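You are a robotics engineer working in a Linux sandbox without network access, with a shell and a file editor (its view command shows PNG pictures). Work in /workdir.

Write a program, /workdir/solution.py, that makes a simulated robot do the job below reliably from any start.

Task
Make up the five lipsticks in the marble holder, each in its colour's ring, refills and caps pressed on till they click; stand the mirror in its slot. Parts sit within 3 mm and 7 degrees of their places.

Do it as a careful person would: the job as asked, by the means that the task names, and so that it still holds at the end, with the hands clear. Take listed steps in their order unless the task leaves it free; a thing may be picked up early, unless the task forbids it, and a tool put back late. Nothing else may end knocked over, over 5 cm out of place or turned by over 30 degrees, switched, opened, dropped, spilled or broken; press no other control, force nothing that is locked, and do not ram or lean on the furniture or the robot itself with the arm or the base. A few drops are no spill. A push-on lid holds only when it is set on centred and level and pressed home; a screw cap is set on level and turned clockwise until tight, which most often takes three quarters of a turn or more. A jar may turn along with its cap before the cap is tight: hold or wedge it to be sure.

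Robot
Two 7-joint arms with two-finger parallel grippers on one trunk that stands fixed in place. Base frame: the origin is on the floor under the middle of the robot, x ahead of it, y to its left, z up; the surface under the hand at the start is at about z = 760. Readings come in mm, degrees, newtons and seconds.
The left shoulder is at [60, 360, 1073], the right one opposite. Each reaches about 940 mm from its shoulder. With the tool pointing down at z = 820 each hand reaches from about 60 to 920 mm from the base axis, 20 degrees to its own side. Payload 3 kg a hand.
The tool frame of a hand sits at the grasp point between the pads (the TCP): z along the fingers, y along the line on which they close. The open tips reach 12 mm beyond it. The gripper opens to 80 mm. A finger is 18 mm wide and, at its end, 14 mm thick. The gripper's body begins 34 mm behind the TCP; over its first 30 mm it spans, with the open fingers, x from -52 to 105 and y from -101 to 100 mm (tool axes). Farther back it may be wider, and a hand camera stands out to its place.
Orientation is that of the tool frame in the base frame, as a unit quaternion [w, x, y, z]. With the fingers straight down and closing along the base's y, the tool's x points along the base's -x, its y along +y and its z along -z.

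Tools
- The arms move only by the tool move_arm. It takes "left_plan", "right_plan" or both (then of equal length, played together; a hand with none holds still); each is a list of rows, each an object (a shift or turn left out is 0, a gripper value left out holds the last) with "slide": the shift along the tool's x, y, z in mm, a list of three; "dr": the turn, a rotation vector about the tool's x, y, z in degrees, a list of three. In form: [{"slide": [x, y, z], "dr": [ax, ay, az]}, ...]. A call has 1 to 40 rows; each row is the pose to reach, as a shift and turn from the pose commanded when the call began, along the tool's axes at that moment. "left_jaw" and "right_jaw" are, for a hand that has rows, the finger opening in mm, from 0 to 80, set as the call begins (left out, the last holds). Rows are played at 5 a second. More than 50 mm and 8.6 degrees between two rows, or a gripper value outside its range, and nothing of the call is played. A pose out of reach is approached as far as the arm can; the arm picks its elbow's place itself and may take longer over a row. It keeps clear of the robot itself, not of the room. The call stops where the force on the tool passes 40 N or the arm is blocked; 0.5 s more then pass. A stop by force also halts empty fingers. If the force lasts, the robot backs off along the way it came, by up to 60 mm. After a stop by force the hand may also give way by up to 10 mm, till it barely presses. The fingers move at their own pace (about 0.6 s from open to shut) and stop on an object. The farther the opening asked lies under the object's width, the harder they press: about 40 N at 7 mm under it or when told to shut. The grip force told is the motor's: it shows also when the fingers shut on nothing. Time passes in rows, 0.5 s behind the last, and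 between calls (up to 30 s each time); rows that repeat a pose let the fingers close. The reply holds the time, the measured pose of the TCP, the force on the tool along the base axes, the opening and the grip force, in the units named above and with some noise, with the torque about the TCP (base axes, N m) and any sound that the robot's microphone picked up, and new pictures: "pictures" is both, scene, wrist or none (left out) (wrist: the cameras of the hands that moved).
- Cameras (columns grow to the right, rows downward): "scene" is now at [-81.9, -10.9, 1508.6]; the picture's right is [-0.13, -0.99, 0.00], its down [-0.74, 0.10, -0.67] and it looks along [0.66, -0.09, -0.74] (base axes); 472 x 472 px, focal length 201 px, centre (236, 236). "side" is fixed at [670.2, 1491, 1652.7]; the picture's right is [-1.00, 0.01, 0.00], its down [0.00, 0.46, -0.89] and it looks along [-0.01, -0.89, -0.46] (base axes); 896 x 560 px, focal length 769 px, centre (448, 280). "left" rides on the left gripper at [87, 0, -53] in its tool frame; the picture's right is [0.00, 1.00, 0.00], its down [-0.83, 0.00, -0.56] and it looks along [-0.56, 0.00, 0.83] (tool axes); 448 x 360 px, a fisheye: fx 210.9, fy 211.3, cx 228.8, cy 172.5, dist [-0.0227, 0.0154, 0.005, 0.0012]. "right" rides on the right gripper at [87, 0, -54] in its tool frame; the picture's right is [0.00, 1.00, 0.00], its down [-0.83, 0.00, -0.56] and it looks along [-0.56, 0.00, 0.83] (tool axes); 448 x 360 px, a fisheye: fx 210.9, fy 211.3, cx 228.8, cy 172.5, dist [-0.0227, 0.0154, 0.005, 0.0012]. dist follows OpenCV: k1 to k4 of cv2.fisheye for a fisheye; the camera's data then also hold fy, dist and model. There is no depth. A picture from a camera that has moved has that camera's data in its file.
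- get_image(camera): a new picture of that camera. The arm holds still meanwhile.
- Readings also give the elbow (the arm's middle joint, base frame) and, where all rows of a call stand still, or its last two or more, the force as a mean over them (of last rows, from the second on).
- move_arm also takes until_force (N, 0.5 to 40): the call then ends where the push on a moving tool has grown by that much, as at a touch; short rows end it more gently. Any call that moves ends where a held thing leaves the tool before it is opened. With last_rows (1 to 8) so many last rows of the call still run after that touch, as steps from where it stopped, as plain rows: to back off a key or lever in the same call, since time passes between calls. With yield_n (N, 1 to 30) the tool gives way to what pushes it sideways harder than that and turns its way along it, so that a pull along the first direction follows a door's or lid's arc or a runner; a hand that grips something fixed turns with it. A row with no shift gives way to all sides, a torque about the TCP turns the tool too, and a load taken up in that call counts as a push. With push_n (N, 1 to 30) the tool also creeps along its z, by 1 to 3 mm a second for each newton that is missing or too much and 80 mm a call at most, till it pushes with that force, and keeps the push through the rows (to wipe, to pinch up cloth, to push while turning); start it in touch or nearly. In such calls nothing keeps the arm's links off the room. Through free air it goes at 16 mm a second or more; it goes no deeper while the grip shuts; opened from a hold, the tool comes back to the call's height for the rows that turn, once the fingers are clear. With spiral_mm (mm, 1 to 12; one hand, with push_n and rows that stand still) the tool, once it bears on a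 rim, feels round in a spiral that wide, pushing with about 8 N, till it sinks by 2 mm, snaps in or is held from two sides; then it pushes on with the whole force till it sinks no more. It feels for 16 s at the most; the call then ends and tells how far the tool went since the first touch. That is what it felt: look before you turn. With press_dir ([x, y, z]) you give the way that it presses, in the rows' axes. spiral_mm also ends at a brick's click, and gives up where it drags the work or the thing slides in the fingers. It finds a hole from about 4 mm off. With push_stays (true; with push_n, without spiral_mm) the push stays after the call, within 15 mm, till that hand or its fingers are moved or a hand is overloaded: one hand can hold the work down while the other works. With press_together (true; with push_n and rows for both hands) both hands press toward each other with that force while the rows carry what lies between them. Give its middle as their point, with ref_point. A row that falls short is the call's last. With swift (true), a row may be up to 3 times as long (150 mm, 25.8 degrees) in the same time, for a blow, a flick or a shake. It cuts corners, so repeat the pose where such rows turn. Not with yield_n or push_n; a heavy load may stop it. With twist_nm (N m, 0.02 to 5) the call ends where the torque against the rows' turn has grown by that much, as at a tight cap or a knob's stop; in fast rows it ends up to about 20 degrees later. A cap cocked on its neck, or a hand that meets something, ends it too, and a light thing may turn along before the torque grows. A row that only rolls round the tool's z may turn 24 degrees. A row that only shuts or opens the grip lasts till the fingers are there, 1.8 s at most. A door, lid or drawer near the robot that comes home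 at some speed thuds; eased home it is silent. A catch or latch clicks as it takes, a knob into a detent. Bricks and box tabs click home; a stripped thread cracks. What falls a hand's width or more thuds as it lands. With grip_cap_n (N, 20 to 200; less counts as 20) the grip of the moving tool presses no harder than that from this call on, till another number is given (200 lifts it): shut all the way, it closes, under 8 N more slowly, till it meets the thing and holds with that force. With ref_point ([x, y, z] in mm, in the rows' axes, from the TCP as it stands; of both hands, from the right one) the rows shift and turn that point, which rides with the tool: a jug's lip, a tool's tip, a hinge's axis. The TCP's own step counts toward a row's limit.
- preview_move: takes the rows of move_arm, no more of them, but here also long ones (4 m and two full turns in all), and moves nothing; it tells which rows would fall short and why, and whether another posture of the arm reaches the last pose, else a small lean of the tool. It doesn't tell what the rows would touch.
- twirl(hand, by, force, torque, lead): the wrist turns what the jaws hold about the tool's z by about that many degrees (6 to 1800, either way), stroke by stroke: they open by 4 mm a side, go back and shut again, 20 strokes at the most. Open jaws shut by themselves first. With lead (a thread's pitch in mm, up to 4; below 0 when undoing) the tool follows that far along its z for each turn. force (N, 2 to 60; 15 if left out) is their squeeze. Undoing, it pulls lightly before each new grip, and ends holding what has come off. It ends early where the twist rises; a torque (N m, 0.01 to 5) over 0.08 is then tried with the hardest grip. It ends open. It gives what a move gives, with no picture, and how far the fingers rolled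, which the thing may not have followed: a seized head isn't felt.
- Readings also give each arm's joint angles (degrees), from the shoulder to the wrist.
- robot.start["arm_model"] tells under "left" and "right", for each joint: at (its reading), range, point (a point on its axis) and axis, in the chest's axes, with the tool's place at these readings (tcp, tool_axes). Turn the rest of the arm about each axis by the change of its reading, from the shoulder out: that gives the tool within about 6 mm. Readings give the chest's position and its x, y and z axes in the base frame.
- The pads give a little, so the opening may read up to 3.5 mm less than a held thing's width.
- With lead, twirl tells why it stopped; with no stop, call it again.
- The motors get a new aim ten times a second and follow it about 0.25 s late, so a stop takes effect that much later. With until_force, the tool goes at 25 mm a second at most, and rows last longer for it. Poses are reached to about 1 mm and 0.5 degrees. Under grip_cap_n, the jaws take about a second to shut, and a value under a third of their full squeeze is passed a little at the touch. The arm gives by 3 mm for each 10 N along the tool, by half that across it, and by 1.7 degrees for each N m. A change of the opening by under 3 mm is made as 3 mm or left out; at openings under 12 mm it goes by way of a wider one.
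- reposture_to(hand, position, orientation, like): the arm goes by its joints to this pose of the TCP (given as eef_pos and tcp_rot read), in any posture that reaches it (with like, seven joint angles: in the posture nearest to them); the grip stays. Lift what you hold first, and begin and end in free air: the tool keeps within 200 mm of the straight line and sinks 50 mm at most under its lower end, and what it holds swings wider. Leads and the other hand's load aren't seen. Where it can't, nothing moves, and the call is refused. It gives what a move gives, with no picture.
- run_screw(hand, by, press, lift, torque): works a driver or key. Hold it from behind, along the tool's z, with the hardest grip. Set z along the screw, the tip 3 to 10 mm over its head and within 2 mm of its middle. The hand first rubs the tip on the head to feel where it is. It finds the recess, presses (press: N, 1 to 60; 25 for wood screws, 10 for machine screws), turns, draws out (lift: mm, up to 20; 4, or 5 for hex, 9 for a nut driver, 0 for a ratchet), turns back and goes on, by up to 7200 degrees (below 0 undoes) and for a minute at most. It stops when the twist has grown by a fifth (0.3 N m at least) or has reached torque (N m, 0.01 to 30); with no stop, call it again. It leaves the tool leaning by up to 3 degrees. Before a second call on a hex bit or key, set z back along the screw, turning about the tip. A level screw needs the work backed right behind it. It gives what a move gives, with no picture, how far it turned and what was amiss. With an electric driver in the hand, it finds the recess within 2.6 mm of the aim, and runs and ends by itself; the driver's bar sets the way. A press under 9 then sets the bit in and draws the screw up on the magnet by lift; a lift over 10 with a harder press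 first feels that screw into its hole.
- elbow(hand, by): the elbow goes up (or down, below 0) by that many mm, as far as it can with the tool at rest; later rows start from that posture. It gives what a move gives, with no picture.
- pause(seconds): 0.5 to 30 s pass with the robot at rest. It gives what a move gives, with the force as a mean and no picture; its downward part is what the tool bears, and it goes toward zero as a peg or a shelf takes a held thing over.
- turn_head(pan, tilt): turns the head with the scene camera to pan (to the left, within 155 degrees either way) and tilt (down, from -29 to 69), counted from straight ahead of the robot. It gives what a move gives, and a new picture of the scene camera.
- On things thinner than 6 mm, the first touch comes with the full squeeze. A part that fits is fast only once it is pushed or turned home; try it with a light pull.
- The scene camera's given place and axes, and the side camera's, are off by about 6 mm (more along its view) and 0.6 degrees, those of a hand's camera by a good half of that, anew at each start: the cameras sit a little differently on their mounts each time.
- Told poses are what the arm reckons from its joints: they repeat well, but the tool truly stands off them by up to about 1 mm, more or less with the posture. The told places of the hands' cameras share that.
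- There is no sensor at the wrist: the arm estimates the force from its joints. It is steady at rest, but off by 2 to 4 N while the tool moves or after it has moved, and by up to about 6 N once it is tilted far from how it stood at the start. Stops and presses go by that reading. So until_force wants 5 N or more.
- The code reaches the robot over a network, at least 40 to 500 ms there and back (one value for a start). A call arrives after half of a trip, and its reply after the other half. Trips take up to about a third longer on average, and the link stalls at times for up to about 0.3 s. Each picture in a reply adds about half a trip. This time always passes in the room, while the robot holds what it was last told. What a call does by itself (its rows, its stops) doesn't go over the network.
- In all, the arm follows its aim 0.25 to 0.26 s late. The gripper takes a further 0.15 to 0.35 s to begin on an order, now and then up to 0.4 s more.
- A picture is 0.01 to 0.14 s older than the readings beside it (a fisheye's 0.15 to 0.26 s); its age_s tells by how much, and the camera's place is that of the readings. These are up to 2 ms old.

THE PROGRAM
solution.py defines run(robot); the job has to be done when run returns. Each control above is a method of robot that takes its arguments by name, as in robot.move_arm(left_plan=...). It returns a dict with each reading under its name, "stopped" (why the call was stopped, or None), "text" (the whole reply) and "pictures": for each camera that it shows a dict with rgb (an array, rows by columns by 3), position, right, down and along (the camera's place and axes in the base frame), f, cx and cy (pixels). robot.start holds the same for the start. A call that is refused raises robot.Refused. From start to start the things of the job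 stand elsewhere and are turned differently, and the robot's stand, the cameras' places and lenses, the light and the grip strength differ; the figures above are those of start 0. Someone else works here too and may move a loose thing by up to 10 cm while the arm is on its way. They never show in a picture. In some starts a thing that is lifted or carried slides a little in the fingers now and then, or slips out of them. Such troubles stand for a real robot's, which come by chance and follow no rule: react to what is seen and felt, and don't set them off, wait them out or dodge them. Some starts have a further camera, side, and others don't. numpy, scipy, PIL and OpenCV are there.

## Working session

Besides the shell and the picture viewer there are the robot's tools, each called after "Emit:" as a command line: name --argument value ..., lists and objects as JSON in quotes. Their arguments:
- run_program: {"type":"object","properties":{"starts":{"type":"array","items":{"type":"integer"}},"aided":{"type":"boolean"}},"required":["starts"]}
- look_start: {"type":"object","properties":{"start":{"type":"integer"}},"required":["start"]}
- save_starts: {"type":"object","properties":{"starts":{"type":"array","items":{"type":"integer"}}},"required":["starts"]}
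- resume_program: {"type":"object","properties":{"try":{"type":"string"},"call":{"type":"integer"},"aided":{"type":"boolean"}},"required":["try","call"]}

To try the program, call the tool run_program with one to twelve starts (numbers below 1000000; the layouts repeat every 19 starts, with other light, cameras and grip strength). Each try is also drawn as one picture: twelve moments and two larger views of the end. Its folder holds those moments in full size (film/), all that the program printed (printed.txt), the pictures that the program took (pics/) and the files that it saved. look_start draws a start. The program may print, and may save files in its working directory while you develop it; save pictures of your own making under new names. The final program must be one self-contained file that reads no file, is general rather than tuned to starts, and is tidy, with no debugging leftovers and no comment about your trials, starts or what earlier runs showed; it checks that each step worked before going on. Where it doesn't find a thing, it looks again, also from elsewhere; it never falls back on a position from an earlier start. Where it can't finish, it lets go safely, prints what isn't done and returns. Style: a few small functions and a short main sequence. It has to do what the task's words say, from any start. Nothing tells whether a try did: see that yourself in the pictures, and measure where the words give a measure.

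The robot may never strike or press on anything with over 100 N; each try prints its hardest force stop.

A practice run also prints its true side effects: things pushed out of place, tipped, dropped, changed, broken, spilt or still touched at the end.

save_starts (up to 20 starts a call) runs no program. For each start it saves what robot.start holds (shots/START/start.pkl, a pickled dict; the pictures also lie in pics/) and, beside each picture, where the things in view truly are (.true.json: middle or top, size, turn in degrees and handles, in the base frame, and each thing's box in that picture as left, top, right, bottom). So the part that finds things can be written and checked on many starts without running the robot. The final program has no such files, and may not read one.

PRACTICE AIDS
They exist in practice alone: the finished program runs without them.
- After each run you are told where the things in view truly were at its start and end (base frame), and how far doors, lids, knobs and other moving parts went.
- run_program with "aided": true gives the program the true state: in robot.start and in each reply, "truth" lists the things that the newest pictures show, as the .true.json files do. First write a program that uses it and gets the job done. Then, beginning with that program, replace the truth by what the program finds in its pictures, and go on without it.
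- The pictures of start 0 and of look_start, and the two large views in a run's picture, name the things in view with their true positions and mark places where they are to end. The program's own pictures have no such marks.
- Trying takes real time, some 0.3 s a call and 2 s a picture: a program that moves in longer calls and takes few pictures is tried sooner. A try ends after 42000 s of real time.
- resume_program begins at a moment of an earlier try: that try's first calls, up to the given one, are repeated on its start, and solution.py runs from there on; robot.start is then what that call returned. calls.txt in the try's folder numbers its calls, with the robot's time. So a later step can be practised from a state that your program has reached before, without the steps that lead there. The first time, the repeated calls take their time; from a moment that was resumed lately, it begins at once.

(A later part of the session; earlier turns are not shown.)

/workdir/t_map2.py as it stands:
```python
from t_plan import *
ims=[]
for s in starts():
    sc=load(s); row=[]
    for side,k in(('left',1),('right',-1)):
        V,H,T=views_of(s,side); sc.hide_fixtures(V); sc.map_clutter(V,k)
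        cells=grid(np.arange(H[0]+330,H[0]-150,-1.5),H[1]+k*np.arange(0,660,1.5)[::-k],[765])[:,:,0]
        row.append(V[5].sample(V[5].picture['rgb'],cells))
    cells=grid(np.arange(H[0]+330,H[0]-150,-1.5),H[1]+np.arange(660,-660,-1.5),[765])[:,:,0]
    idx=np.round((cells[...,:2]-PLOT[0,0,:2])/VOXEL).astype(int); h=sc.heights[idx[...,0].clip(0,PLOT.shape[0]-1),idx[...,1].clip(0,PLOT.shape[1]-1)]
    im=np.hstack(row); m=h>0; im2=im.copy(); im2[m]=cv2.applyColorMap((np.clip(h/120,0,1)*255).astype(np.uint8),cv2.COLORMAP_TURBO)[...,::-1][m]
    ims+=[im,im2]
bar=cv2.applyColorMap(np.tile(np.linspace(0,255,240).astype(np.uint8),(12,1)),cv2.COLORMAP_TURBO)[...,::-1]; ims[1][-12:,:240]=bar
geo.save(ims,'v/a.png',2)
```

View /workdir/v/a.png

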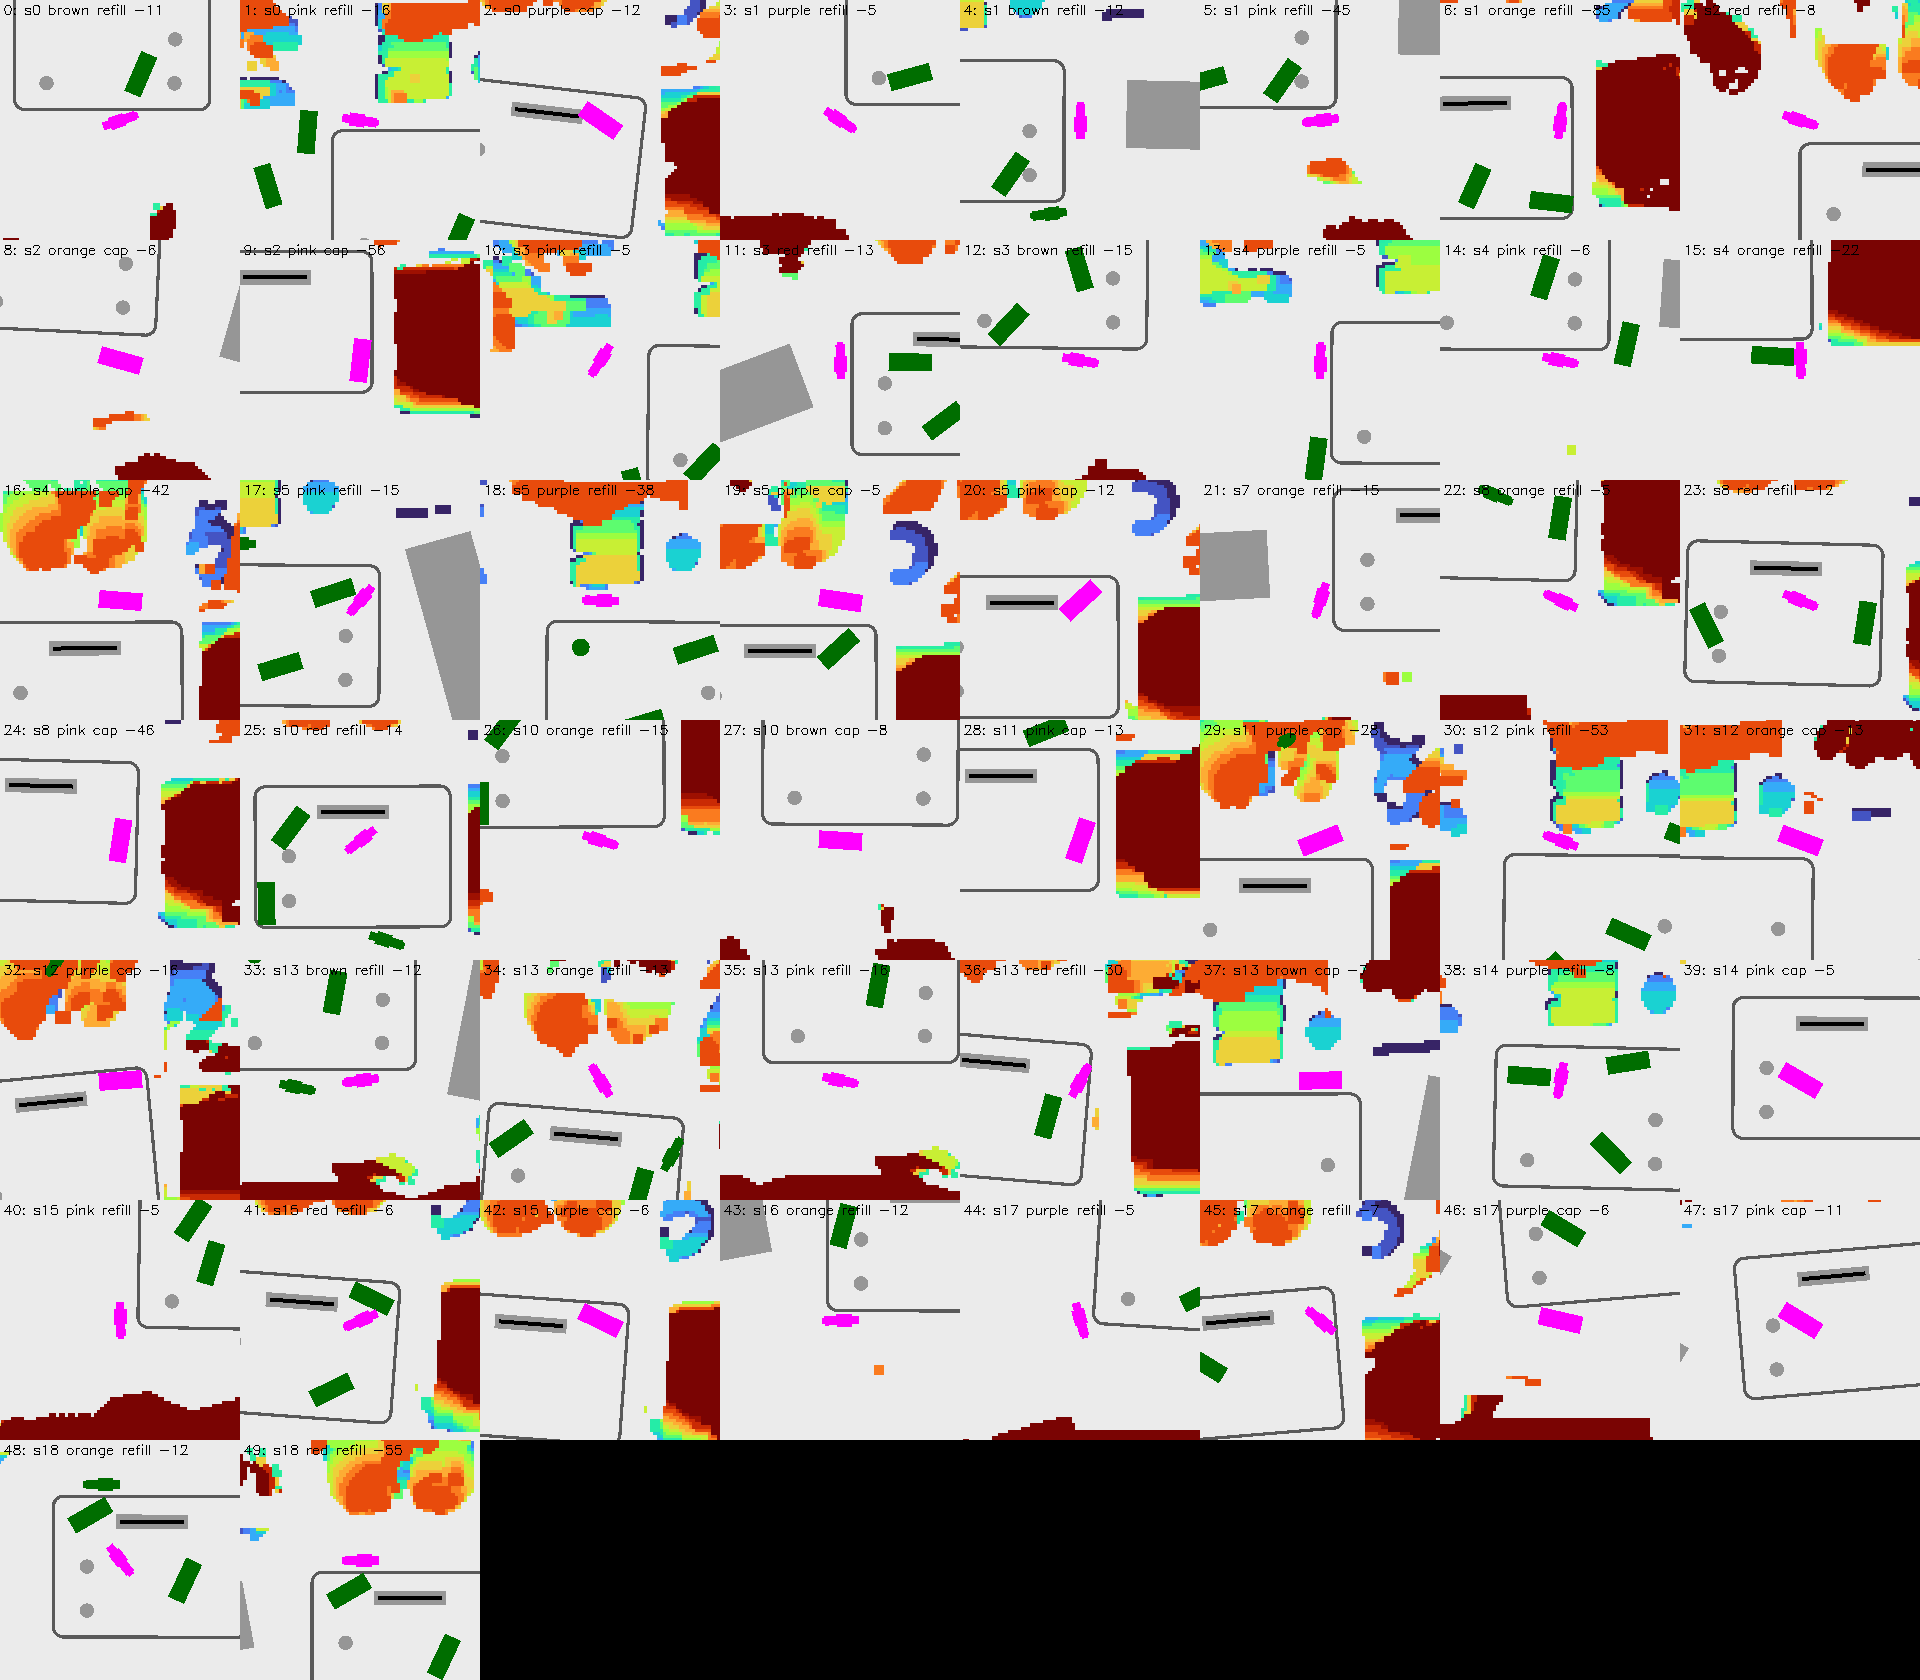

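```bash
cd /workdir && export OMP_NUM_THREADS=1 OPENBLAS_NUM_THREADS=1 && sed -i 's/np.arange(H\[0\]+330,H\[0\]-150,-1.5)/H[0]+np.arange(330,-150,-1.5)/g' t_map2.py && rm v/a.png && python3 t_map2.py 5 12 4
```

```text
(no output)
```

View /workdir/v/a.png

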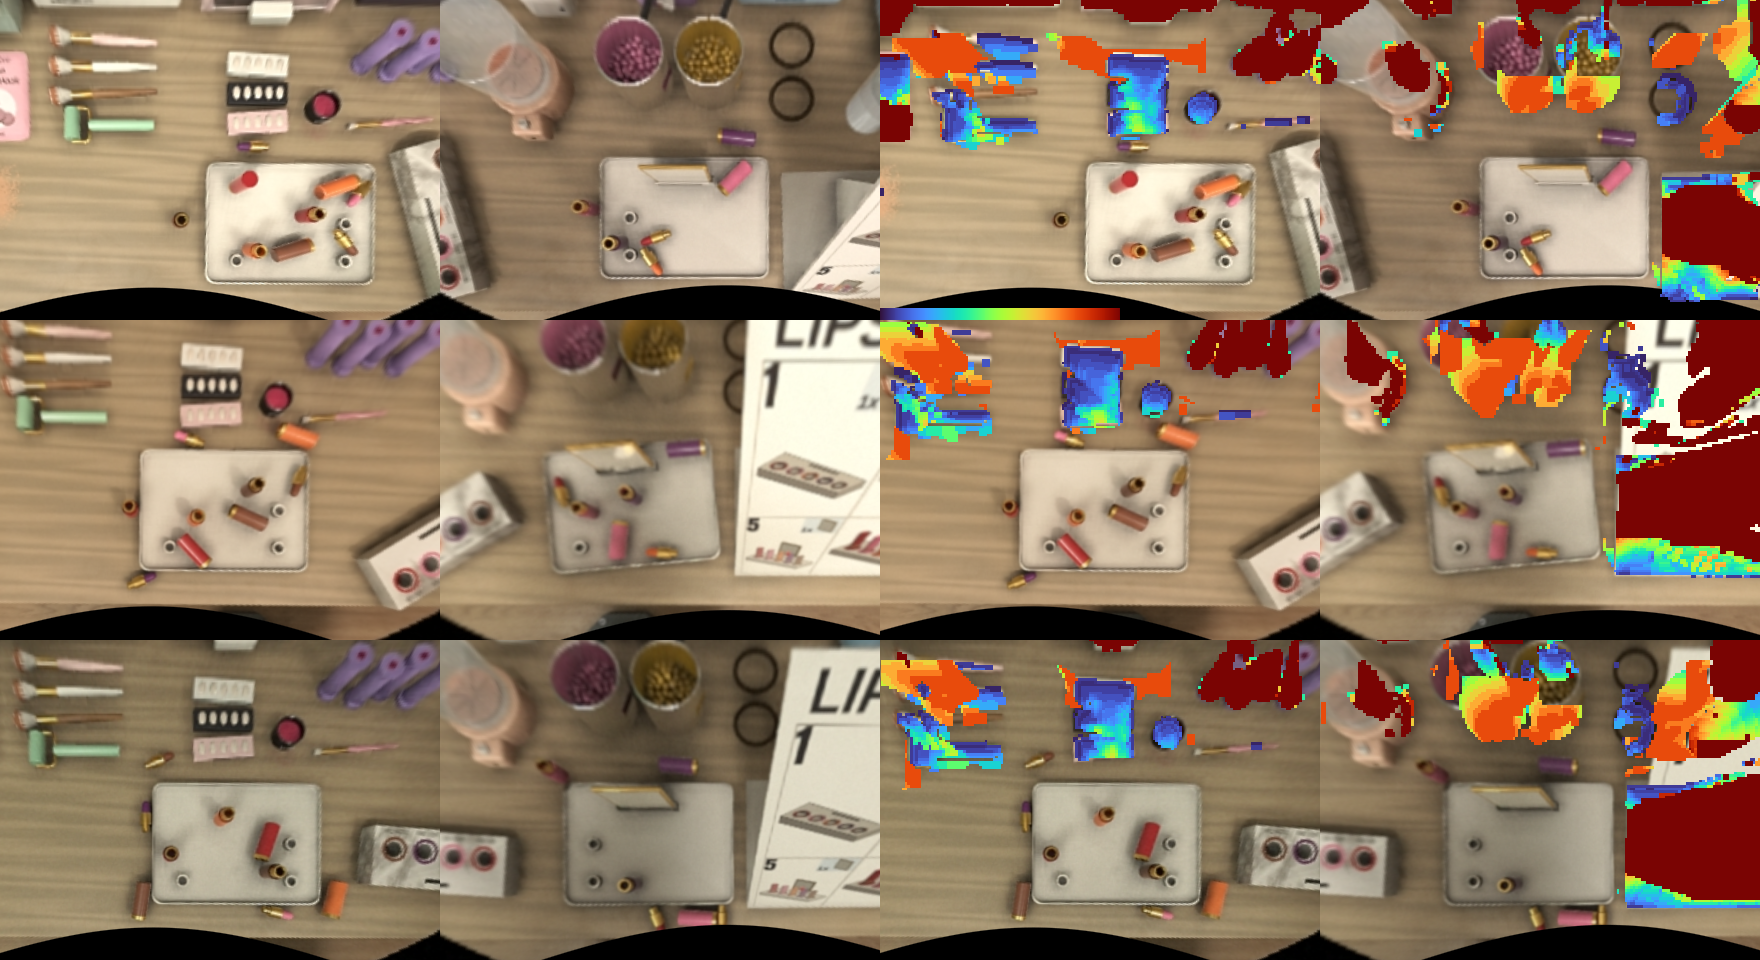

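```bash
cd /workdir; ls; wc -l src/*.py; cat src/a_base.py src/b_view.py src/c_holder.py
```

```text
__pycache__
build.sh
col.py
collect.py
data
dev_tail.py
ed.py
geo.py
harness.py
lg.sh
lib0.py
mos.py
pics
run.sh
runs
sheet.py
shots
sol.py
solution.py
src
src_old1
start0
t_cal.py
t_dump.py
t_hard.py
t_hull.py
t_map.py
t_map2.py
t_parts.py
t_plan.py
t_scene.py
t_show.py
t_stands.py
t_stats.py
t_stuck.py
t_tray.py
t_x.py
tmp_main.py
truth.py
v
   98 src/a_base.py
  107 src/b_view.py
   86 src/c_holder.py
  332 src/d_things.py
  130 src/e_scene.py
  132 src/f_arm.py
  249 src/g_plan.py
  143 src/h_survey.py
  263 src/i_job.py
 1540 total
"""Make up five lipsticks in the marble holder and stand the mirror in its slot.

Everything is found with the two wrist cameras, which are first calibrated on the
holder's rings. Standing parts go straight to the holder. A lying part is lifted by
its lower end and passed to the other hand, which takes it along its axis.
Lengths are in mm, angles in degrees, forces in N; a part's axis points from its
lower to its upper end.
"""
import copy
import itertools
from dataclasses import dataclass, replace

import cv2
import numpy as np
from scipy import ndimage
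from scipy.optimize import least_squares, linear_sum_assignment
from scipy.spatial.transform import Rotation

UP = np.array([0.0, 0.0, 1.0])
TABLE, TRAY_FLOOR, TRAY_RIM, HOLE_FLOOR, HOLDER_TOP = 760.0, 765.0, 771.5, 768.0, 786.0

# In the order of the rings, with log(R/G) and log(B/G) of each paint.
COLOURS = {"red": (0.85, 0.03), "pink": (0.53, 0.2), "orange": (0.56, -0.38),
           "purple": (0.44, 0.42), "brown": (0.33, -0.16)}
WOOD = (0.11, -0.165)
# Each kind of part as a stack of cylinders: from, to, radius, is gold.
PROFILES = {"case": [(0, 30, 11, False), (30, 41, 8.25, True)],
            "refill": [(0, 9, 5.25, True), (9, 28, 8.2, True), (28, 43, 6, False), (43, 46, 4, False)],
            "cap": [(0, 5, 11, True), (5, 54, 11, False)]}
SEATS = {"case": HOLE_FLOOR, "refill": 799.0, "cap": 798.0}  # the height of each part's lower end when it is home
CELL = 2.0
RING_PITCH, RING_ROW, SLOT_ROW = 44.0, -10.0, 30.5


class Trouble(Exception):
    """A step went wrong; the scene needs a new look."""


# ---------------------------------------------------------------- geometry

def unit(v):
    v = np.asarray(v, float)
    return v / (np.linalg.norm(v, axis=-1, keepdims=True) + 1e-12)


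def heading(angle):
    """The level unit vector at this angle from the base's x."""
    a = np.radians(angle)
    return np.stack([np.cos(a), np.sin(a), np.zeros_like(a)], -1)


def bearing(v):
    return np.degrees(np.arctan2(v[1], v[0]))


def turn(vector):
    return Rotation.from_rotvec(vector, degrees=True).as_matrix()


def at_height(point, z):
    return np.array([point[0], point[1], z], float)


def at_level(points, z):
    return points * [1, 1, 0] + z * UP


def ramp(x, low, high):
    return np.clip((x - low) / (high - low), 0, 1)


def beyond(a, b):
    """The distance to a solid's corner, from the distances beyond its two faces (below nil: inside it)."""
    return np.hypot(np.maximum(a, 0), np.maximum(b, 0)) + np.minimum(np.maximum(a, b), 0)


def grid(*ranges):
    return np.stack(np.meshgrid(*ranges, indexing="ij"), -1)


def place(pose, local):
    """Points of a level thing's own frame in the base frame; pose is x, y, angle (or rows of them)."""
    pose, local = np.asarray(pose, float)[..., None, :], np.asarray(local, float)
    along, across = heading(pose[..., 2]), heading(pose[..., 2] + 90)
    return pose * [1, 1, 0] + local[..., :1] * along + local[..., 1:2] * across + local[..., 2:] * UP


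def refine(score, start, spread, rounds=10, count=40):
    """Climb score, which rates rows of parameters, by the cross-entropy method."""
    rng = np.random.default_rng(0)
    best, shape = np.array(start, float), np.diag(np.asarray(spread, float))
    for _ in range(rounds):
        draws = rng.standard_normal((count // 2, len(best)))
        draws = np.vstack([draws, -draws])
        elite = draws[np.argsort(-score(best + draws @ shape))[:count // 5]]
        best = best + elite.mean(0) @ shape
        shape = np.linalg.cholesky(0.25 * np.eye(len(best)) + 0.6 * elite.T @ elite / len(elite)).T @ shape
    return best, float(score(best[None])[0])


# ---------------------------------------------------------------- pictures

MIDDLE = np.s_[40:220:3, 110:340:3]


class Eye:
    """What is learnt about one wrist camera: how it sits on its mount and how it sees white."""

    def __init__(self):
        self.mount = np.zeros(6)
        self.white = None
        self.rays = None

    def pixel_rays(self, picture):
        if self.rays is None:
            rows, columns = np.indices(picture["rgb"].shape[:2])
            x, y = (columns - picture["cx"]) / picture["f"], (rows - picture["cy"]) / picture["fy"]
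            angle = radius = np.hypot(x, y) + 1e-9
            for _ in range(8):
                angle = radius / fisheye_gain(angle, picture["dist"])
            self.rays = np.dstack([x * np.sin(angle) / radius, y * np.sin(angle) / radius, np.cos(angle)])
        return self.rays


def fisheye_gain(angle, k):
    a = angle * angle
    return 1 + a * (k[0] + a * (k[1] + a * (k[2] + a * k[3])))


class View:
    """One wrist picture: its camera, and maps from 0 to 1 of what each pixel looks like."""

    def __init__(self, picture, eye, opening):
        self.picture, self.eye, self.maps = picture, eye, {}
        self.aim(eye.mount)
        logs = np.log(cv2.GaussianBlur(picture["rgb"].astype(np.float32), (0, 0), 0.7) + 4)
        self.light = self.maps["light"] = logs.mean(2) - np.median(logs[MIDDLE])
        self.chroma = logs[..., [0, 2]] - logs[..., [1]]
        self.white = np.median(self.chroma[MIDDLE], (0, 1)) - WOOD if eye.white is None else eye.white
        self.chroma -= self.white
        # Nil on marble, tray and wood alike, high on every paint and below nil on gold.
        self.tint = self.chroma[..., 0] + 0.6 * self.chroma[..., 1]
        self.tint -= np.median(self.tint[MIDDLE])
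        self.valid = self.clear_of_hand(opening)
        self.free = self.valid.copy()

    def aim(self, mount):
        told = np.array([self.picture[k] for k in ("right", "down", "along")], float)
        self.origin = np.array(self.picture["position"], float) + mount[:3] @ told
        self.axes = turn(mount[3:]) @ told

    def clear_of_hand(self, opening):
        """The pixels that show neither the lens's rim nor the hand itself."""
        rays = self.eye.pixel_rays(self.picture)
        back, side, ahead = rays @ [0, 0.83, 0.56], abs(rays[..., 0]), rays @ [0, -0.56, 0.83]
        finger = (ahead < 0.9 * back) & (side * 78 > (opening / 2 - 4) * back) & (side * 78 < (opening / 2 + 34) * back)
        return ((rays[..., 2] > 0.48) & (ahead > 0.3 * back) & ~finger).astype(np.float32)

    def project(self, points):
        q = (points - self.origin) @ self.axes.T
        radius = np.hypot(q[..., 0], q[..., 1]) + 1e-9
        angle = np.minimum(np.arctan2(radius, q[..., 2]), 1.5)
        scale = angle * fisheye_gain(angle, self.picture["dist"]) / radius
        return (self.picture["f"] * scale * q[..., 0] + self.picture["cx"],
                self.picture["fy"] * scale * q[..., 1] + self.picture["cy"])

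    def sample(self, image, points):
        """The image's values where these points show; nil outside it."""
        x, y = (a.reshape(-1, a.shape[-1]).astype(np.float32) for a in self.project(points))
        return cv2.remap(image, x, y, cv2.INTER_LINEAR).reshape(points.shape[:-1] + image.shape[2:])

    def merit(self, points):
        """How much this view tells of things at these points; from straight above, upright walls look pale."""
        distance = np.linalg.norm(points - self.origin, axis=-1)
        slant = np.linalg.norm((points - self.origin)[..., :2], axis=-1) / distance
        return (200 / distance) ** 4 * (0.05 + ramp(slant, 0.25, 0.5))

    def looks(self, name):
        """The map for a paint's colour, for 'gold', 'grey' or 'light'."""
        if name not in self.maps:
            yellow = WOOD[1] - self.chroma[..., 1]
            if name == "grey":
                found = ramp(yellow / WOOD[1], 0.2, 0.8) * ramp(abs(self.tint), 0.2, 0.1)
            elif name == "gold":
                found = ramp(yellow - 0.5 * self.tint, 0.04, 0.22) * ramp(self.tint, 0.2, 0.05)
            else:
                u, v = COLOURS[name]
                found = ramp(self.tint / (u + 0.6 * v), 0.12, 0.55) * ramp(abs(self.hue() - bearing((u, v))), 24, 13)
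            self.maps[name] = cv2.morphologyEx(found.astype(np.float32), cv2.MORPH_CLOSE, np.ones((3, 3)))
        return self.maps[name]

    def blend(self, colour):
        """The map for what is neither this paint nor gold alone, but may be both, or a part's dark hollow."""
        if ("blend", colour) not in self.maps:
            hue = np.degrees(np.arctan2(self.chroma[..., 1], self.chroma[..., 0]))
            mixed = ramp(self.tint, 0.04, 0.12) * ramp(hue - bearing(COLOURS[colour]), 12, 2) * ramp(hue, -80, -65)
            self.maps["blend", colour] = np.maximum(mixed, ramp(-self.light, 0.7, 1.1))
        return self.maps["blend", colour]

    def hue(self):
        """The hue of the paint at or beside each pixel."""
        if "hue" not in self.maps:
            mean = cv2.GaussianBlur(self.chroma * np.maximum(self.tint, 0)[..., None] ** 3, (0, 0), 1.5)
            self.maps["hue"] = np.degrees(np.arctan2(mean[..., 1], mean[..., 0]))
        return self.maps["hue"]


# ---------------------------------------------------------------- the holder

RINGS = np.array([[(i - 2) * RING_PITCH, RING_ROW, HOLDER_TOP] for i in range(5)])
CIRCLE = heading(np.arange(0, 360, 10.0))


def ring_score(view, colour, centres):
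    """How well a ring of this colour shows around each of these centres, up to 1."""
    def circle(image, radius):
        return view.sample(image, centres[..., None, :] + radius * CIRCLE)
    paint = view.looks(colour) * view.valid
    return (circle(paint, 16.8) - circle(paint, 19.2)).mean(-1) / 2 + \
        (circle(paint, 15.7) - circle(paint, 21.5)).mean(-1) / 2


def search_holder(views):
    """The holder's pose anywhere in front of the robot, and how well its rings show there."""
    cells = grid(np.arange(280, 860, 2.0), np.arange(-340, 300, 2.0), [HOLDER_TOP])[:, :, 0]
    radius = np.linalg.norm(grid(*[np.arange(-24, 25, 2.0)] * 2), axis=-1)
    ring, around = abs(radius - 15.7) < 2.5, abs(radius - 22) < 2
    kernel = ring / ring.sum() - around / around.sum()
    maps = [np.max([cv2.filter2D(v.sample(v.looks(colour) * v.valid, cells), -1, kernel) for v in views], 0)
            for colour in COLOURS]
    best = (-1, None)
    for angle in range(0, 360, 2):
        shifts = np.round(place([0, 0, angle], RINGS)[:, :2] / 2).astype(int)
        total = sum(np.roll(np.minimum(m, 0.6), -shift, (0, 1)) for m, shift in zip(maps, shifts)) / 3
        cell = np.unravel_index(total.argmax(), total.shape)
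        best = max(best, (total[cell], [*cells[cell][:2], angle]), key=lambda b: b[0])
    return np.array(best[1]), best[0]


def sight_rings(view, holder, reach):
    """The rings that show in a view: their numbers and the points at which they seem to lie."""
    seen = {}
    for i, (colour, centre) in enumerate(zip(COLOURS, place(holder, RINGS))):
        if view.sample(view.valid, centre + 20 * CIRCLE).min() > 0.5:
            tries = centre + grid(*[np.arange(-reach, reach + 0.1, 1.5)] * 2, [0]).reshape(-1, 3)
            point, score = refine(lambda points: ring_score(view, colour, points * [1, 1, 0] + HOLDER_TOP * UP),
                                  tries[ring_score(view, colour, tries).argmax()], [0.8, 0.8, 1], 7, 30)
            if score > 0.35:
                seen[i] = at_height(point, HOLDER_TOP)
    return seen


def fit_holder(views, holder):
    """Refine the holder's pose on as much of its rings as shows. Gives the pose and a score up to 1."""
    def rings(poses, radius):
        return np.moveaxis(place(poses, (RINGS[:, None] + radius * CIRCLE).reshape(-1, 3)).reshape(-1, 5, len(CIRCLE), 3), 1, 0)

    def score(poses, inner, outer):
        total = 0
        for view, weight in zip(views, weights):
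            for colour, on, off, w in zip(COLOURS, rings(poses, inner), rings(poses, outer), weight):
                total = total + (view.sample(view.looks(colour), on) - view.sample(view.looks(colour), off)) @ w[0]
        return total / (np.sum(weights) + 10)
    for inner, outer, spread in ((15.7, 21.5, 2.5), (16.6, 19.4, 0.6)):
        weights = [view.sample(view.free, rings(holder, 15)) * view.sample(view.free, rings(holder, 21)) for view in views]
        holder, _ = refine(lambda poses: score(poses, inner, outer), holder, [spread, spread, spread / 2], 8, 30)
    return holder, score(holder[None], 15.7, 21.5)[0]


def marble_white(views, holder):
    marble = place(holder, grid(np.arange(-105, 106, 5.0), [14, 18, 22], [HOLDER_TOP]).reshape(-1, 3))
    return np.median(np.vstack([v.white + v.sample(v.chroma, marble)[v.sample(v.valid, marble) > 0.9]
                                for v in views]), 0)


def calibrate(eye, views, holder):
    """Fit the camera's mount to rings seen from several sides. Gives the holder's pose and the misfit."""
    sights = [(view, i, np.array(view.project(point))) for view in views
              for i, point in sight_rings(view, holder, 9).items()]
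    if len(sights) < 10:
        return holder, np.inf

    def errors(x):
        for view in views:
            view.aim(x[:6])
        rings = place(x[6:], RINGS)
        return np.concatenate([view.project(rings[i]) - pixel for view, i, pixel in sights]
                              + [x[:6] / [15, 15, 15, 2, 2, 2]])
    fit = least_squares(errors, [*eye.mount, *holder], loss="soft_l1", f_scale=0.4)
    eye.mount = fit.x[:6]
    return fit.x[6:], np.sqrt(np.mean(errors(fit.x) ** 2))
```

```bash
cd /workdir; cat src/d_things.py
```

```text
# ---------------------------------------------------------------- trays and mirror

TRAY_HALF, TRAY_CORNER = np.array([90.0, 124.0]), 15.0
MIRROR_HALF, MIRROR_HEIGHT, STAND_TOP = 40.0, 85.0, 774.0


def depth_in(pose, points, half=TRAY_HALF, corner=TRAY_CORNER):
    """How far these points lie inside a rounded oblong, by default a tray's outline (below nil: outside)."""
    offset = points - at_height(pose, 0)
    x, y = (abs(offset @ heading(pose[2] + 90 * i)) - half[i] + corner for i in (0, 1))
    return corner - beyond(x, y)


def fit_tray(views, tray, spread):
    """Fit a tray's outline, grey within and wood without. Gives its pose and a score up to 1."""
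    rim = [(sx * TRAY_HALF[0], y, sx, 0) for sx in (-1, 1) for y in np.arange(-105, 106, 7)] + \
          [(x, sy * TRAY_HALF[1], 0, sy) for sy in (-1, 1) for x in np.arange(-70, 71, 7)]
    rim = np.array(rim, float)
    spots, outward = np.c_[rim[:, :2], np.zeros(len(rim))], np.c_[rim[:, 2:], np.zeros(len(rim))]

    def score(poses, gap):
        total = weights = 0
        for view in views:
            sight = view.origin - place(tray, spots)
            wall_shows = np.sum(sight * place([0, 0, tray[2]], outward), 1) > 0
            edge = spots + np.where(wall_shows, TABLE, TRAY_RIM)[:, None] * UP
            weight = view.sample(view.valid, place(tray, edge)) * (200 / np.linalg.norm(sight, axis=1)) ** 4
            inner, outer = (view.sample(view.looks("grey"), place(poses, edge + k * gap * outward)) for k in (-1, 1))
            total, weights = total + (inner - outer) @ weight, weights + weight.sum()
        return total / (weights + 1e-6)
    for gap in (max(spread, 2), 1.2):
        tray, _ = refine(lambda poses: score(poses, gap), tray, [gap, gap, gap / 2], 7, 30)
    return tray, score(tray[None], 3)[0]


def mosaic(views, name, cells):
    """The mean of a map over the views that show each cell, the better views counting more."""
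    total = weights = 0
    for view in views:
        weight = view.sample(view.free, cells) * view.merit(cells)
        total, weights = total + weight * view.sample(view.looks(name), cells), weights + weight
    return (total / (weights + 0.02)).astype(np.float32)


def best_matches(image, cells, kernel, angles, count):
    """The poses at which a turned kernel matches an image best, no two of them close together."""
    matches = np.array([cv2.filter2D(image, -1, kernel(a), borderType=cv2.BORDER_CONSTANT) for a in angles])
    best = matches.max(0)
    peaks = np.argwhere(best == ndimage.maximum_filter(best, 9))
    peaks = peaks[np.argsort(-best[tuple(peaks.T)])[:count]]
    return [np.array([*cells[i, j, :2], angles[matches[:, i, j].argmax()]]) for i, j in peaks]


def search_tray(views, cells):
    def kernel(angle):
        depth = depth_in([0, 0, angle], grid(*[np.arange(-160, 161, CELL)] * 2, [0])[:, :, 0])
        inner, outer = (depth > 0) & (depth < 12), (depth < 0) & (depth > -12)
        return inner / inner.sum() - outer / outer.sum()
    guesses = best_matches(mosaic(views, "grey", at_level(cells, TRAY_FLOOR)), cells, kernel, range(-90, 90, 4), 3)
    return max((fit_tray(views, pose, 4) for pose in guesses), key=lambda fit: fit[1])


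def search_stands(views, tray):
    """The small empty rings that are fixed on a tray, in its own frame."""
    local = grid(np.arange(-76, 77, 1.0), np.arange(-110, 111, 1.0), [STAND_TOP])[:, :, 0]
    radius = np.linalg.norm(grid(*[np.arange(-9, 10)] * 2), axis=-1)
    ring, hole = abs(radius - 7.2) < 1, radius < 4
    cells = place(tray, local)
    match = cv2.filter2D(mosaic(views, "light", cells), -1, ring / ring.sum() - hole / hole.sum())
    match *= ndimage.uniform_filter(mosaic(views, "grey", cells), 15)
    return local[(match == ndimage.maximum_filter(match, 21)) & (match > 0.35)]


def mirror_edges(foot):
    """Points along the mirror's top and sides, and for each the way out of the mirror."""
    top = [(x, 0, foot + MIRROR_HEIGHT, 0, 0, 1) for x in np.arange(-38, 39, 4)]
    sides = [(k * MIRROR_HALF, 0, foot + z, k, 0, 0) for k in (-1, 1) for z in np.arange(24, 84, 5)]
    return np.hsplit(np.array(top + sides, float), 2)


def mirror_score(views, poses, foot, gap):
    """How well the gold frame shows for these poses, up to 1."""
    edges, outward = mirror_edges(foot)
    ends = np.array([[k * 37, 0, foot + MIRROR_HEIGHT] for k in (-1, 1) for _ in range(5)], float)
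    edges, outward = np.vstack([edges, ends]), np.vstack([outward, np.tile(UP, (10, 1))])
    spots, total, weights = place(poses, edges - outward * 0.7), 0, 0
    tangent = place(poses * [0, 0, 1], np.cross(outward, [0, 1, 0]))
    tangent[:, -10:] = place(poses * [0, 0, 1], np.tile([0, 1, 0], (10, 1)))
    for view in views:
        sight = spots - view.origin
        across = unit(np.cross(sight, tangent))
        weight = view.sample(view.valid, spots) * (200 / np.linalg.norm(sight.mean((0, 1)))) ** 2
        on, left, right = (view.sample(view.looks("gold"), spots + k * across) for k in (0, -gap, gap))
        near = sum(view.sample(view.looks("gold"), spots + k * across) for k in (-1.5, 1.5))
        total, weights = total + (weight * (on + near - 1.5 * (left + right)) / 3).sum(-1), weights + weight.sum(-1)
    return total / (weights + 5)


def fit_mirror(views, mirror, foot=TRAY_FLOOR):
    return refine(lambda poses: mirror_score(views, poses, foot, 5), mirror, [1.5, 1.5, 1.5], 9, 30)


def search_mirror(views, cells):
    """The standing mirror, found by its top edge."""
    def kernel(angle):
        window = grid(*[np.arange(-48, 49, CELL)] * 2, [0])[:, :, 0]
        along, across = abs(window @ heading(angle)), abs(window @ heading(angle + 90))
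        edge, beside = (along < MIRROR_HALF) & (across < 2.5), (along < MIRROR_HALF + 7) & (across < 9)
        return edge / edge.sum() - beside / beside.sum()
    gold = mosaic(views, "gold", at_level(cells, TRAY_FLOOR + MIRROR_HEIGHT))
    return max((fit_mirror(views, pose) for pose in best_matches(gold, cells, kernel, range(0, 180, 5), 4)),
               key=lambda fit: fit[1])


def hide(view, corners):
    """Leave out the pixels within the outline of these points."""
    if (corners - view.origin).dot(view.axes[2]).min() > 0:
        hull = cv2.convexHull(np.round(np.stack(view.project(corners), -1)).astype(np.int32))
        cv2.fillConvexPoly(view.free, hull, 0)


def mirror_outline(mirror, foot):
    edges, outward = mirror_edges(foot)
    rim = np.vstack([edges + 1.5 * outward, [[-41.5, 0, foot], [41.5, 0, foot]]])
    return place(mirror, np.vstack([rim + [0, 3.5, 0], rim - [0, 3.5, 0]]))


# ---------------------------------------------------------------- lipstick parts

@dataclass(eq=False)
class Part:
    kind: str
    colour: str
    centre: np.ndarray
    axis: np.ndarray
    gain: float = 0.0
    quality: float = 0.0
    chroma: np.ndarray = None

    def __str__(self):
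        return f"{self.colour} {self.kind}"

    @property
    def length(self):
        return PROFILES[self.kind][-1][1]

    @property
    def radius(self):
        return max(piece[2] for piece in PROFILES[self.kind])

    def point(self, s):
        """The point of the axis that lies s above the lower end."""
        return self.centre + np.multiply.outer(np.asarray(s, float) - self.length / 2, self.axis)

    def carried(self, old, new):
        """The part as it rides along from one pose (position, axes) to another."""
        rotation = new[1] @ old[1].T
        return replace(self, centre=new[0] + rotation @ (self.centre - old[0]), axis=rotation @ self.axis)

    def gap(self, points):
        """The distance of these points from the part."""
        offset = points - self.point(0)
        along = offset @ self.axis
        side = np.sqrt(np.maximum((offset * offset).sum(-1) - along * along, 0))
        return np.min([beyond(side - radius, abs(along - (low + high) / 2) - (high - low) / 2)
                       for low, high, radius, _ in PROFILES[self.kind]], 0)


def half_height(kind, rise):
    """How far a part reaches below its centre when its axis has this upward share."""
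    length, level = PROFILES[kind][-1][1], np.sqrt(np.maximum(1 - rise ** 2, 0))
    return np.max([(length / 2 - s) * rise + radius * level
                   for low, high, radius, _ in PROFILES[kind] for s in (low, high)], 0)


def floor_at(trays, points):
    return TABLE + (TRAY_FLOOR - TABLE) * np.any([depth_in(tray, points) > 0 for tray in trays], 0)


class Patch:
    """The pixels around a point in the best views, on which guesses at a part are rated."""

    def __init__(self, views, colour, centre, step, reach=36, most=4):
        columns = []
        views = [v for v in views if v.sample(v.free, centre + 14 * CIRCLE).mean() > 0.4]
        for view in sorted(views, key=lambda v: -v.merit(centre))[:most]:
            size = np.linalg.norm(view.origin - centre) / view.picture["f"]
            stride, (x, y), half = max(1, round(step / size)), view.project(centre), 1.25 * reach / size
            box = np.s_[max(int(y - half), 0):int(y + half):stride, max(int(x - half), 0):int(x + half):stride]
            rays = view.eye.rays[box] @ view.axes
            keep = (np.linalg.norm(np.cross(rays, centre - view.origin), axis=-1) < reach) & (view.free[box] > 0)
            maps = [image[box][keep] for image in (view.chroma, view.looks(colour), view.looks("gold"), view.blend(colour))]
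            same = [*(view.origin - centre), stride ** 2 * size / min(len(views), most)]
            columns.append(np.column_stack([rays[keep], np.tile(same, (keep.sum(), 1)), *maps]))
        data = np.vstack(columns or [np.zeros((0, 12))]).astype(np.float32)
        self.centre, self.blur = centre, np.float32(step)
        self.rays, self.origins, self.weight, self.chroma = data[:, :3], data[:, 3:6], data[:, 6], data[:, 7:9]
        self.paint, self.gold, blend = data[:, 9:].T
        self.worth = [self.weight * (2 * np.maximum(share, 0.6 * blend) - 0.9) for share in (self.paint, self.gold)]

    def cover(self, kind, centres, axes, grown=0):
        """For each guess and pixel, how much of the pixel shows the part's paint and how much its gold."""
        rays, origins, length = self.rays, self.origins, PROFILES[kind][-1][1]
        axes = axes.astype(np.float32)
        base = (centres - self.centre - axes * length / 2).astype(np.float32)
        cos = axes @ rays.T
        sin = np.sqrt(1.000001 - np.minimum(cos * cos, 1))
        side = abs(np.cross(base, axes) @ rays.T - axes @ np.cross(rays, origins).T) / sin
        along = ((base @ rays.T - (origins * rays).sum(1)) * cos
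                 - (base * axes).sum(1)[:, None] + axes @ origins.T) / sin
        inside = {False: -99, True: -99}
        for low, high, radius, is_gold in PROFILES[kind]:
            bulge = np.sqrt(np.maximum((radius + grown) ** 2 - side * side, 0)) * abs(cos)
            ends = bulge + ((high - low) / 2 + grown) * sin - abs(along - (high + low) / 2 * sin)
            inside[is_gold] = np.maximum(inside[is_gold], np.minimum(radius + grown - side, ends))
        paint, gold = (np.clip(0.5 + inside[k] / self.blur, 0, 1) for k in (False, True))
        both, gold_in_front = np.maximum(paint + gold - 1, 0), (cos > 0) == PROFILES[kind][0][3]
        return paint - both * gold_in_front, gold - both * ~gold_in_front

    def gain(self, kind, centres, axes):
        """The area that looks as each guess would have it, less the area that doesn't."""
        paint, gold = self.cover(kind, centres, axes)
        return paint @ self.worth[0] + gold @ self.worth[1]

    def rated(self, part):
        """The part with its gain, and with a quality up to 1: paint and gold in place, and no paint around."""
        pose = part.kind, part.centre[None], part.axis[None]
        paint, gold = (share[0] * self.weight for share in self.cover(*pose))
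        around = (sum(self.cover(*pose, 6)) - sum(self.cover(*pose, 3)))[0] * self.weight
        paint, gold, around = (share @ seen / (share.sum() + 10)
                               for share, seen in ((paint, self.paint), (gold, self.gold), (around, self.paint)))
        quality = np.sqrt(paint * max(gold, 0.3 * (part.kind == "cap"))) - around
        return replace(part, gain=float(self.gain(*pose)[0]), quality=float(quality))

    def fit_resting(self, part, trays, spread, rounds=7):
        """Refine a guess that stands upright or lies flat."""
        def poses(rows):
            axes = heading(rows[:, 2]) if abs(part.axis[2]) < 0.7 else np.sign(part.axis[2]) * UP + 0 * rows
            return rows * [1, 1, 0] + (floor + half_height(part.kind, axes[:, 2]))[:, None] * UP, axes
        floor = floor_at(trays, part.centre)
        row, _ = refine(lambda rows: self.gain(part.kind, *poses(rows)), [*part.centre[:2], bearing(part.axis)],
                        [spread, spread, 3 * spread], rounds, 24)
        centres, axes = poses(row[None])
        return self.rated(replace(part, centre=centres[0], axis=axes[0]))

    def fit_free(self, part, shifts, tilts, spread=2):
        """Refine a guess by shifting it along some directions and tilting it toward others."""
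        def poses(rows):
            return part.centre + rows[:, :len(shifts)] @ shifts, unit(20 * part.axis + rows[:, len(shifts):] @ tilts)
        start = np.zeros(len(shifts) + len(tilts))
        row, _ = refine(lambda rows: self.gain(part.kind, *poses(rows)), start, start + spread, 10, 36)
        centres, axes = poses(row[None])
        return self.rated(replace(part, centre=centres[0], axis=axes[0]))

    def fit(self, part, trays):
        """Refine a guess: upright or flat, unless it clearly leans on something."""
        resting = self.fit_resting(part, trays, 1.2)
        free = self.fit_free(resting, np.eye(3), np.eye(3))
        low = free.centre[2] - half_height(free.kind, free.axis[2])
        leans = 0.2 < abs(free.axis[2]) < 0.97 and abs(low - 763) < 7 and free.gain > 1.2 * resting.gain
        part = free if leans else resting
        return replace(part, chroma=self.paint_chroma(part))

    def guess(self, kind, colour, seed, trays):
        """The best rough pose, lying or standing, that puts the part's paint near the seed."""
        length = PROFILES[kind][-1][1]
        painted = np.array([piece[:2] for piece in PROFILES[kind] if not piece[3]])
        shifts = length / 2 - np.linspace(painted.min() + 7, painted.max() - 7, 3)
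        level = np.repeat(heading(np.arange(0, 360, 20.0)), 3, 0)
        axes = np.vstack([level, np.repeat([UP, -UP if kind == "cap" else UP], 25, 0)])
        offsets = np.vstack([level * np.tile(shifts, 18)[:, None],
                             np.tile(grid(*[np.arange(-8, 9, 4)] * 2, [0]).reshape(-1, 3), (2, 1))])
        centres = at_height(seed, floor_at(trays, seed)) + offsets + half_height(kind, axes[:, 2])[:, None] * UP
        gains = self.gain(kind, centres, axes)
        return Part(kind, colour, centres[gains.argmax()], axes[gains.argmax()], gains.max())

    def paint_chroma(self, part):
        """The chroma of the reddest fifth of the part's paint, which mirrors its surroundings least."""
        paint = self.cover(part.kind, part.centre[None], part.axis[None], -1)[0][0] * self.paint > 0.5
        chroma = self.chroma[paint] if paint.any() else np.zeros((1, 2))
        return np.median(chroma[chroma[:, 0] >= np.percentile(chroma[:, 0], 80)], 0)


def outline(part, margin=0.5):
    """Points on the rims of a part's cylinders, a set for each cylinder."""
    a = unit(np.cross(part.axis, [0.6, 0.48, 0.64]))
    circle = CIRCLE[::3, :1] * a + CIRCLE[::3, 1:2] * np.cross(part.axis, a)
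    return [np.vstack([part.point(s) + (radius + margin) * circle for s in (low - margin, high + margin)])
            for low, high, radius, _ in PROFILES[part.kind]]


def hide_part(views, part, margin=0.5):
    for view, points in itertools.product(views, outline(part, margin)):
        hide(view, points)


def paint_seeds(views, colour, cells, wanted):
    """Where in the wanted cells the views agree on a blob of this paint."""
    for z in (773, 800):
        paint = ndimage.gaussian_filter(mosaic(views, colour, at_level(cells, z)), 5.5 / CELL)
        peaks = (paint == ndimage.maximum_filter(paint, 11)) & (paint > (0.15 if z == 773 else 0.27)) & wanted
        yield from at_level(cells, z)[peaks]


def detect(views, colour, seed, trays):
    """The part that best explains a blob of paint, or None."""
    patch = Patch(views, colour, seed, 2.6, 46)
    guesses = [patch.guess(kind, colour, seed, trays) for kind in PROFILES]
    least = max(0.4 * max(g.gain for g in guesses), 25)
    part = max((patch.fit_resting(g, trays, 2.5, 6) for g in guesses if g.gain > least),
               key=lambda p: p.gain, default=None)
    return part if part and part.quality > 0.15 else None


def find_parts(views, cells, wanted, trays):
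    """All parts in the wanted cells that the views still show, clearest first."""
    found = []
    for _ in range(3):
        guesses = [detect(views, colour, seed, trays) for colour in COLOURS
                   for seed in paint_seeds(views, colour, cells, wanted)]
        before = len(found)
        for guess in sorted(filter(None, guesses), key=lambda g: -g.gain * g.quality):
            if Patch(views, guess.colour, guess.centre, 2.6).rated(guess).gain > 0.6 * guess.gain:
                part = Patch(views, guess.colour, guess.centre, 1.5, most=5).fit(guess, trays)
                if part.quality > 0.25:
                    found.append(part)
                    hide_part(views, part)
        if len(found) == before:
            break
    return found
```

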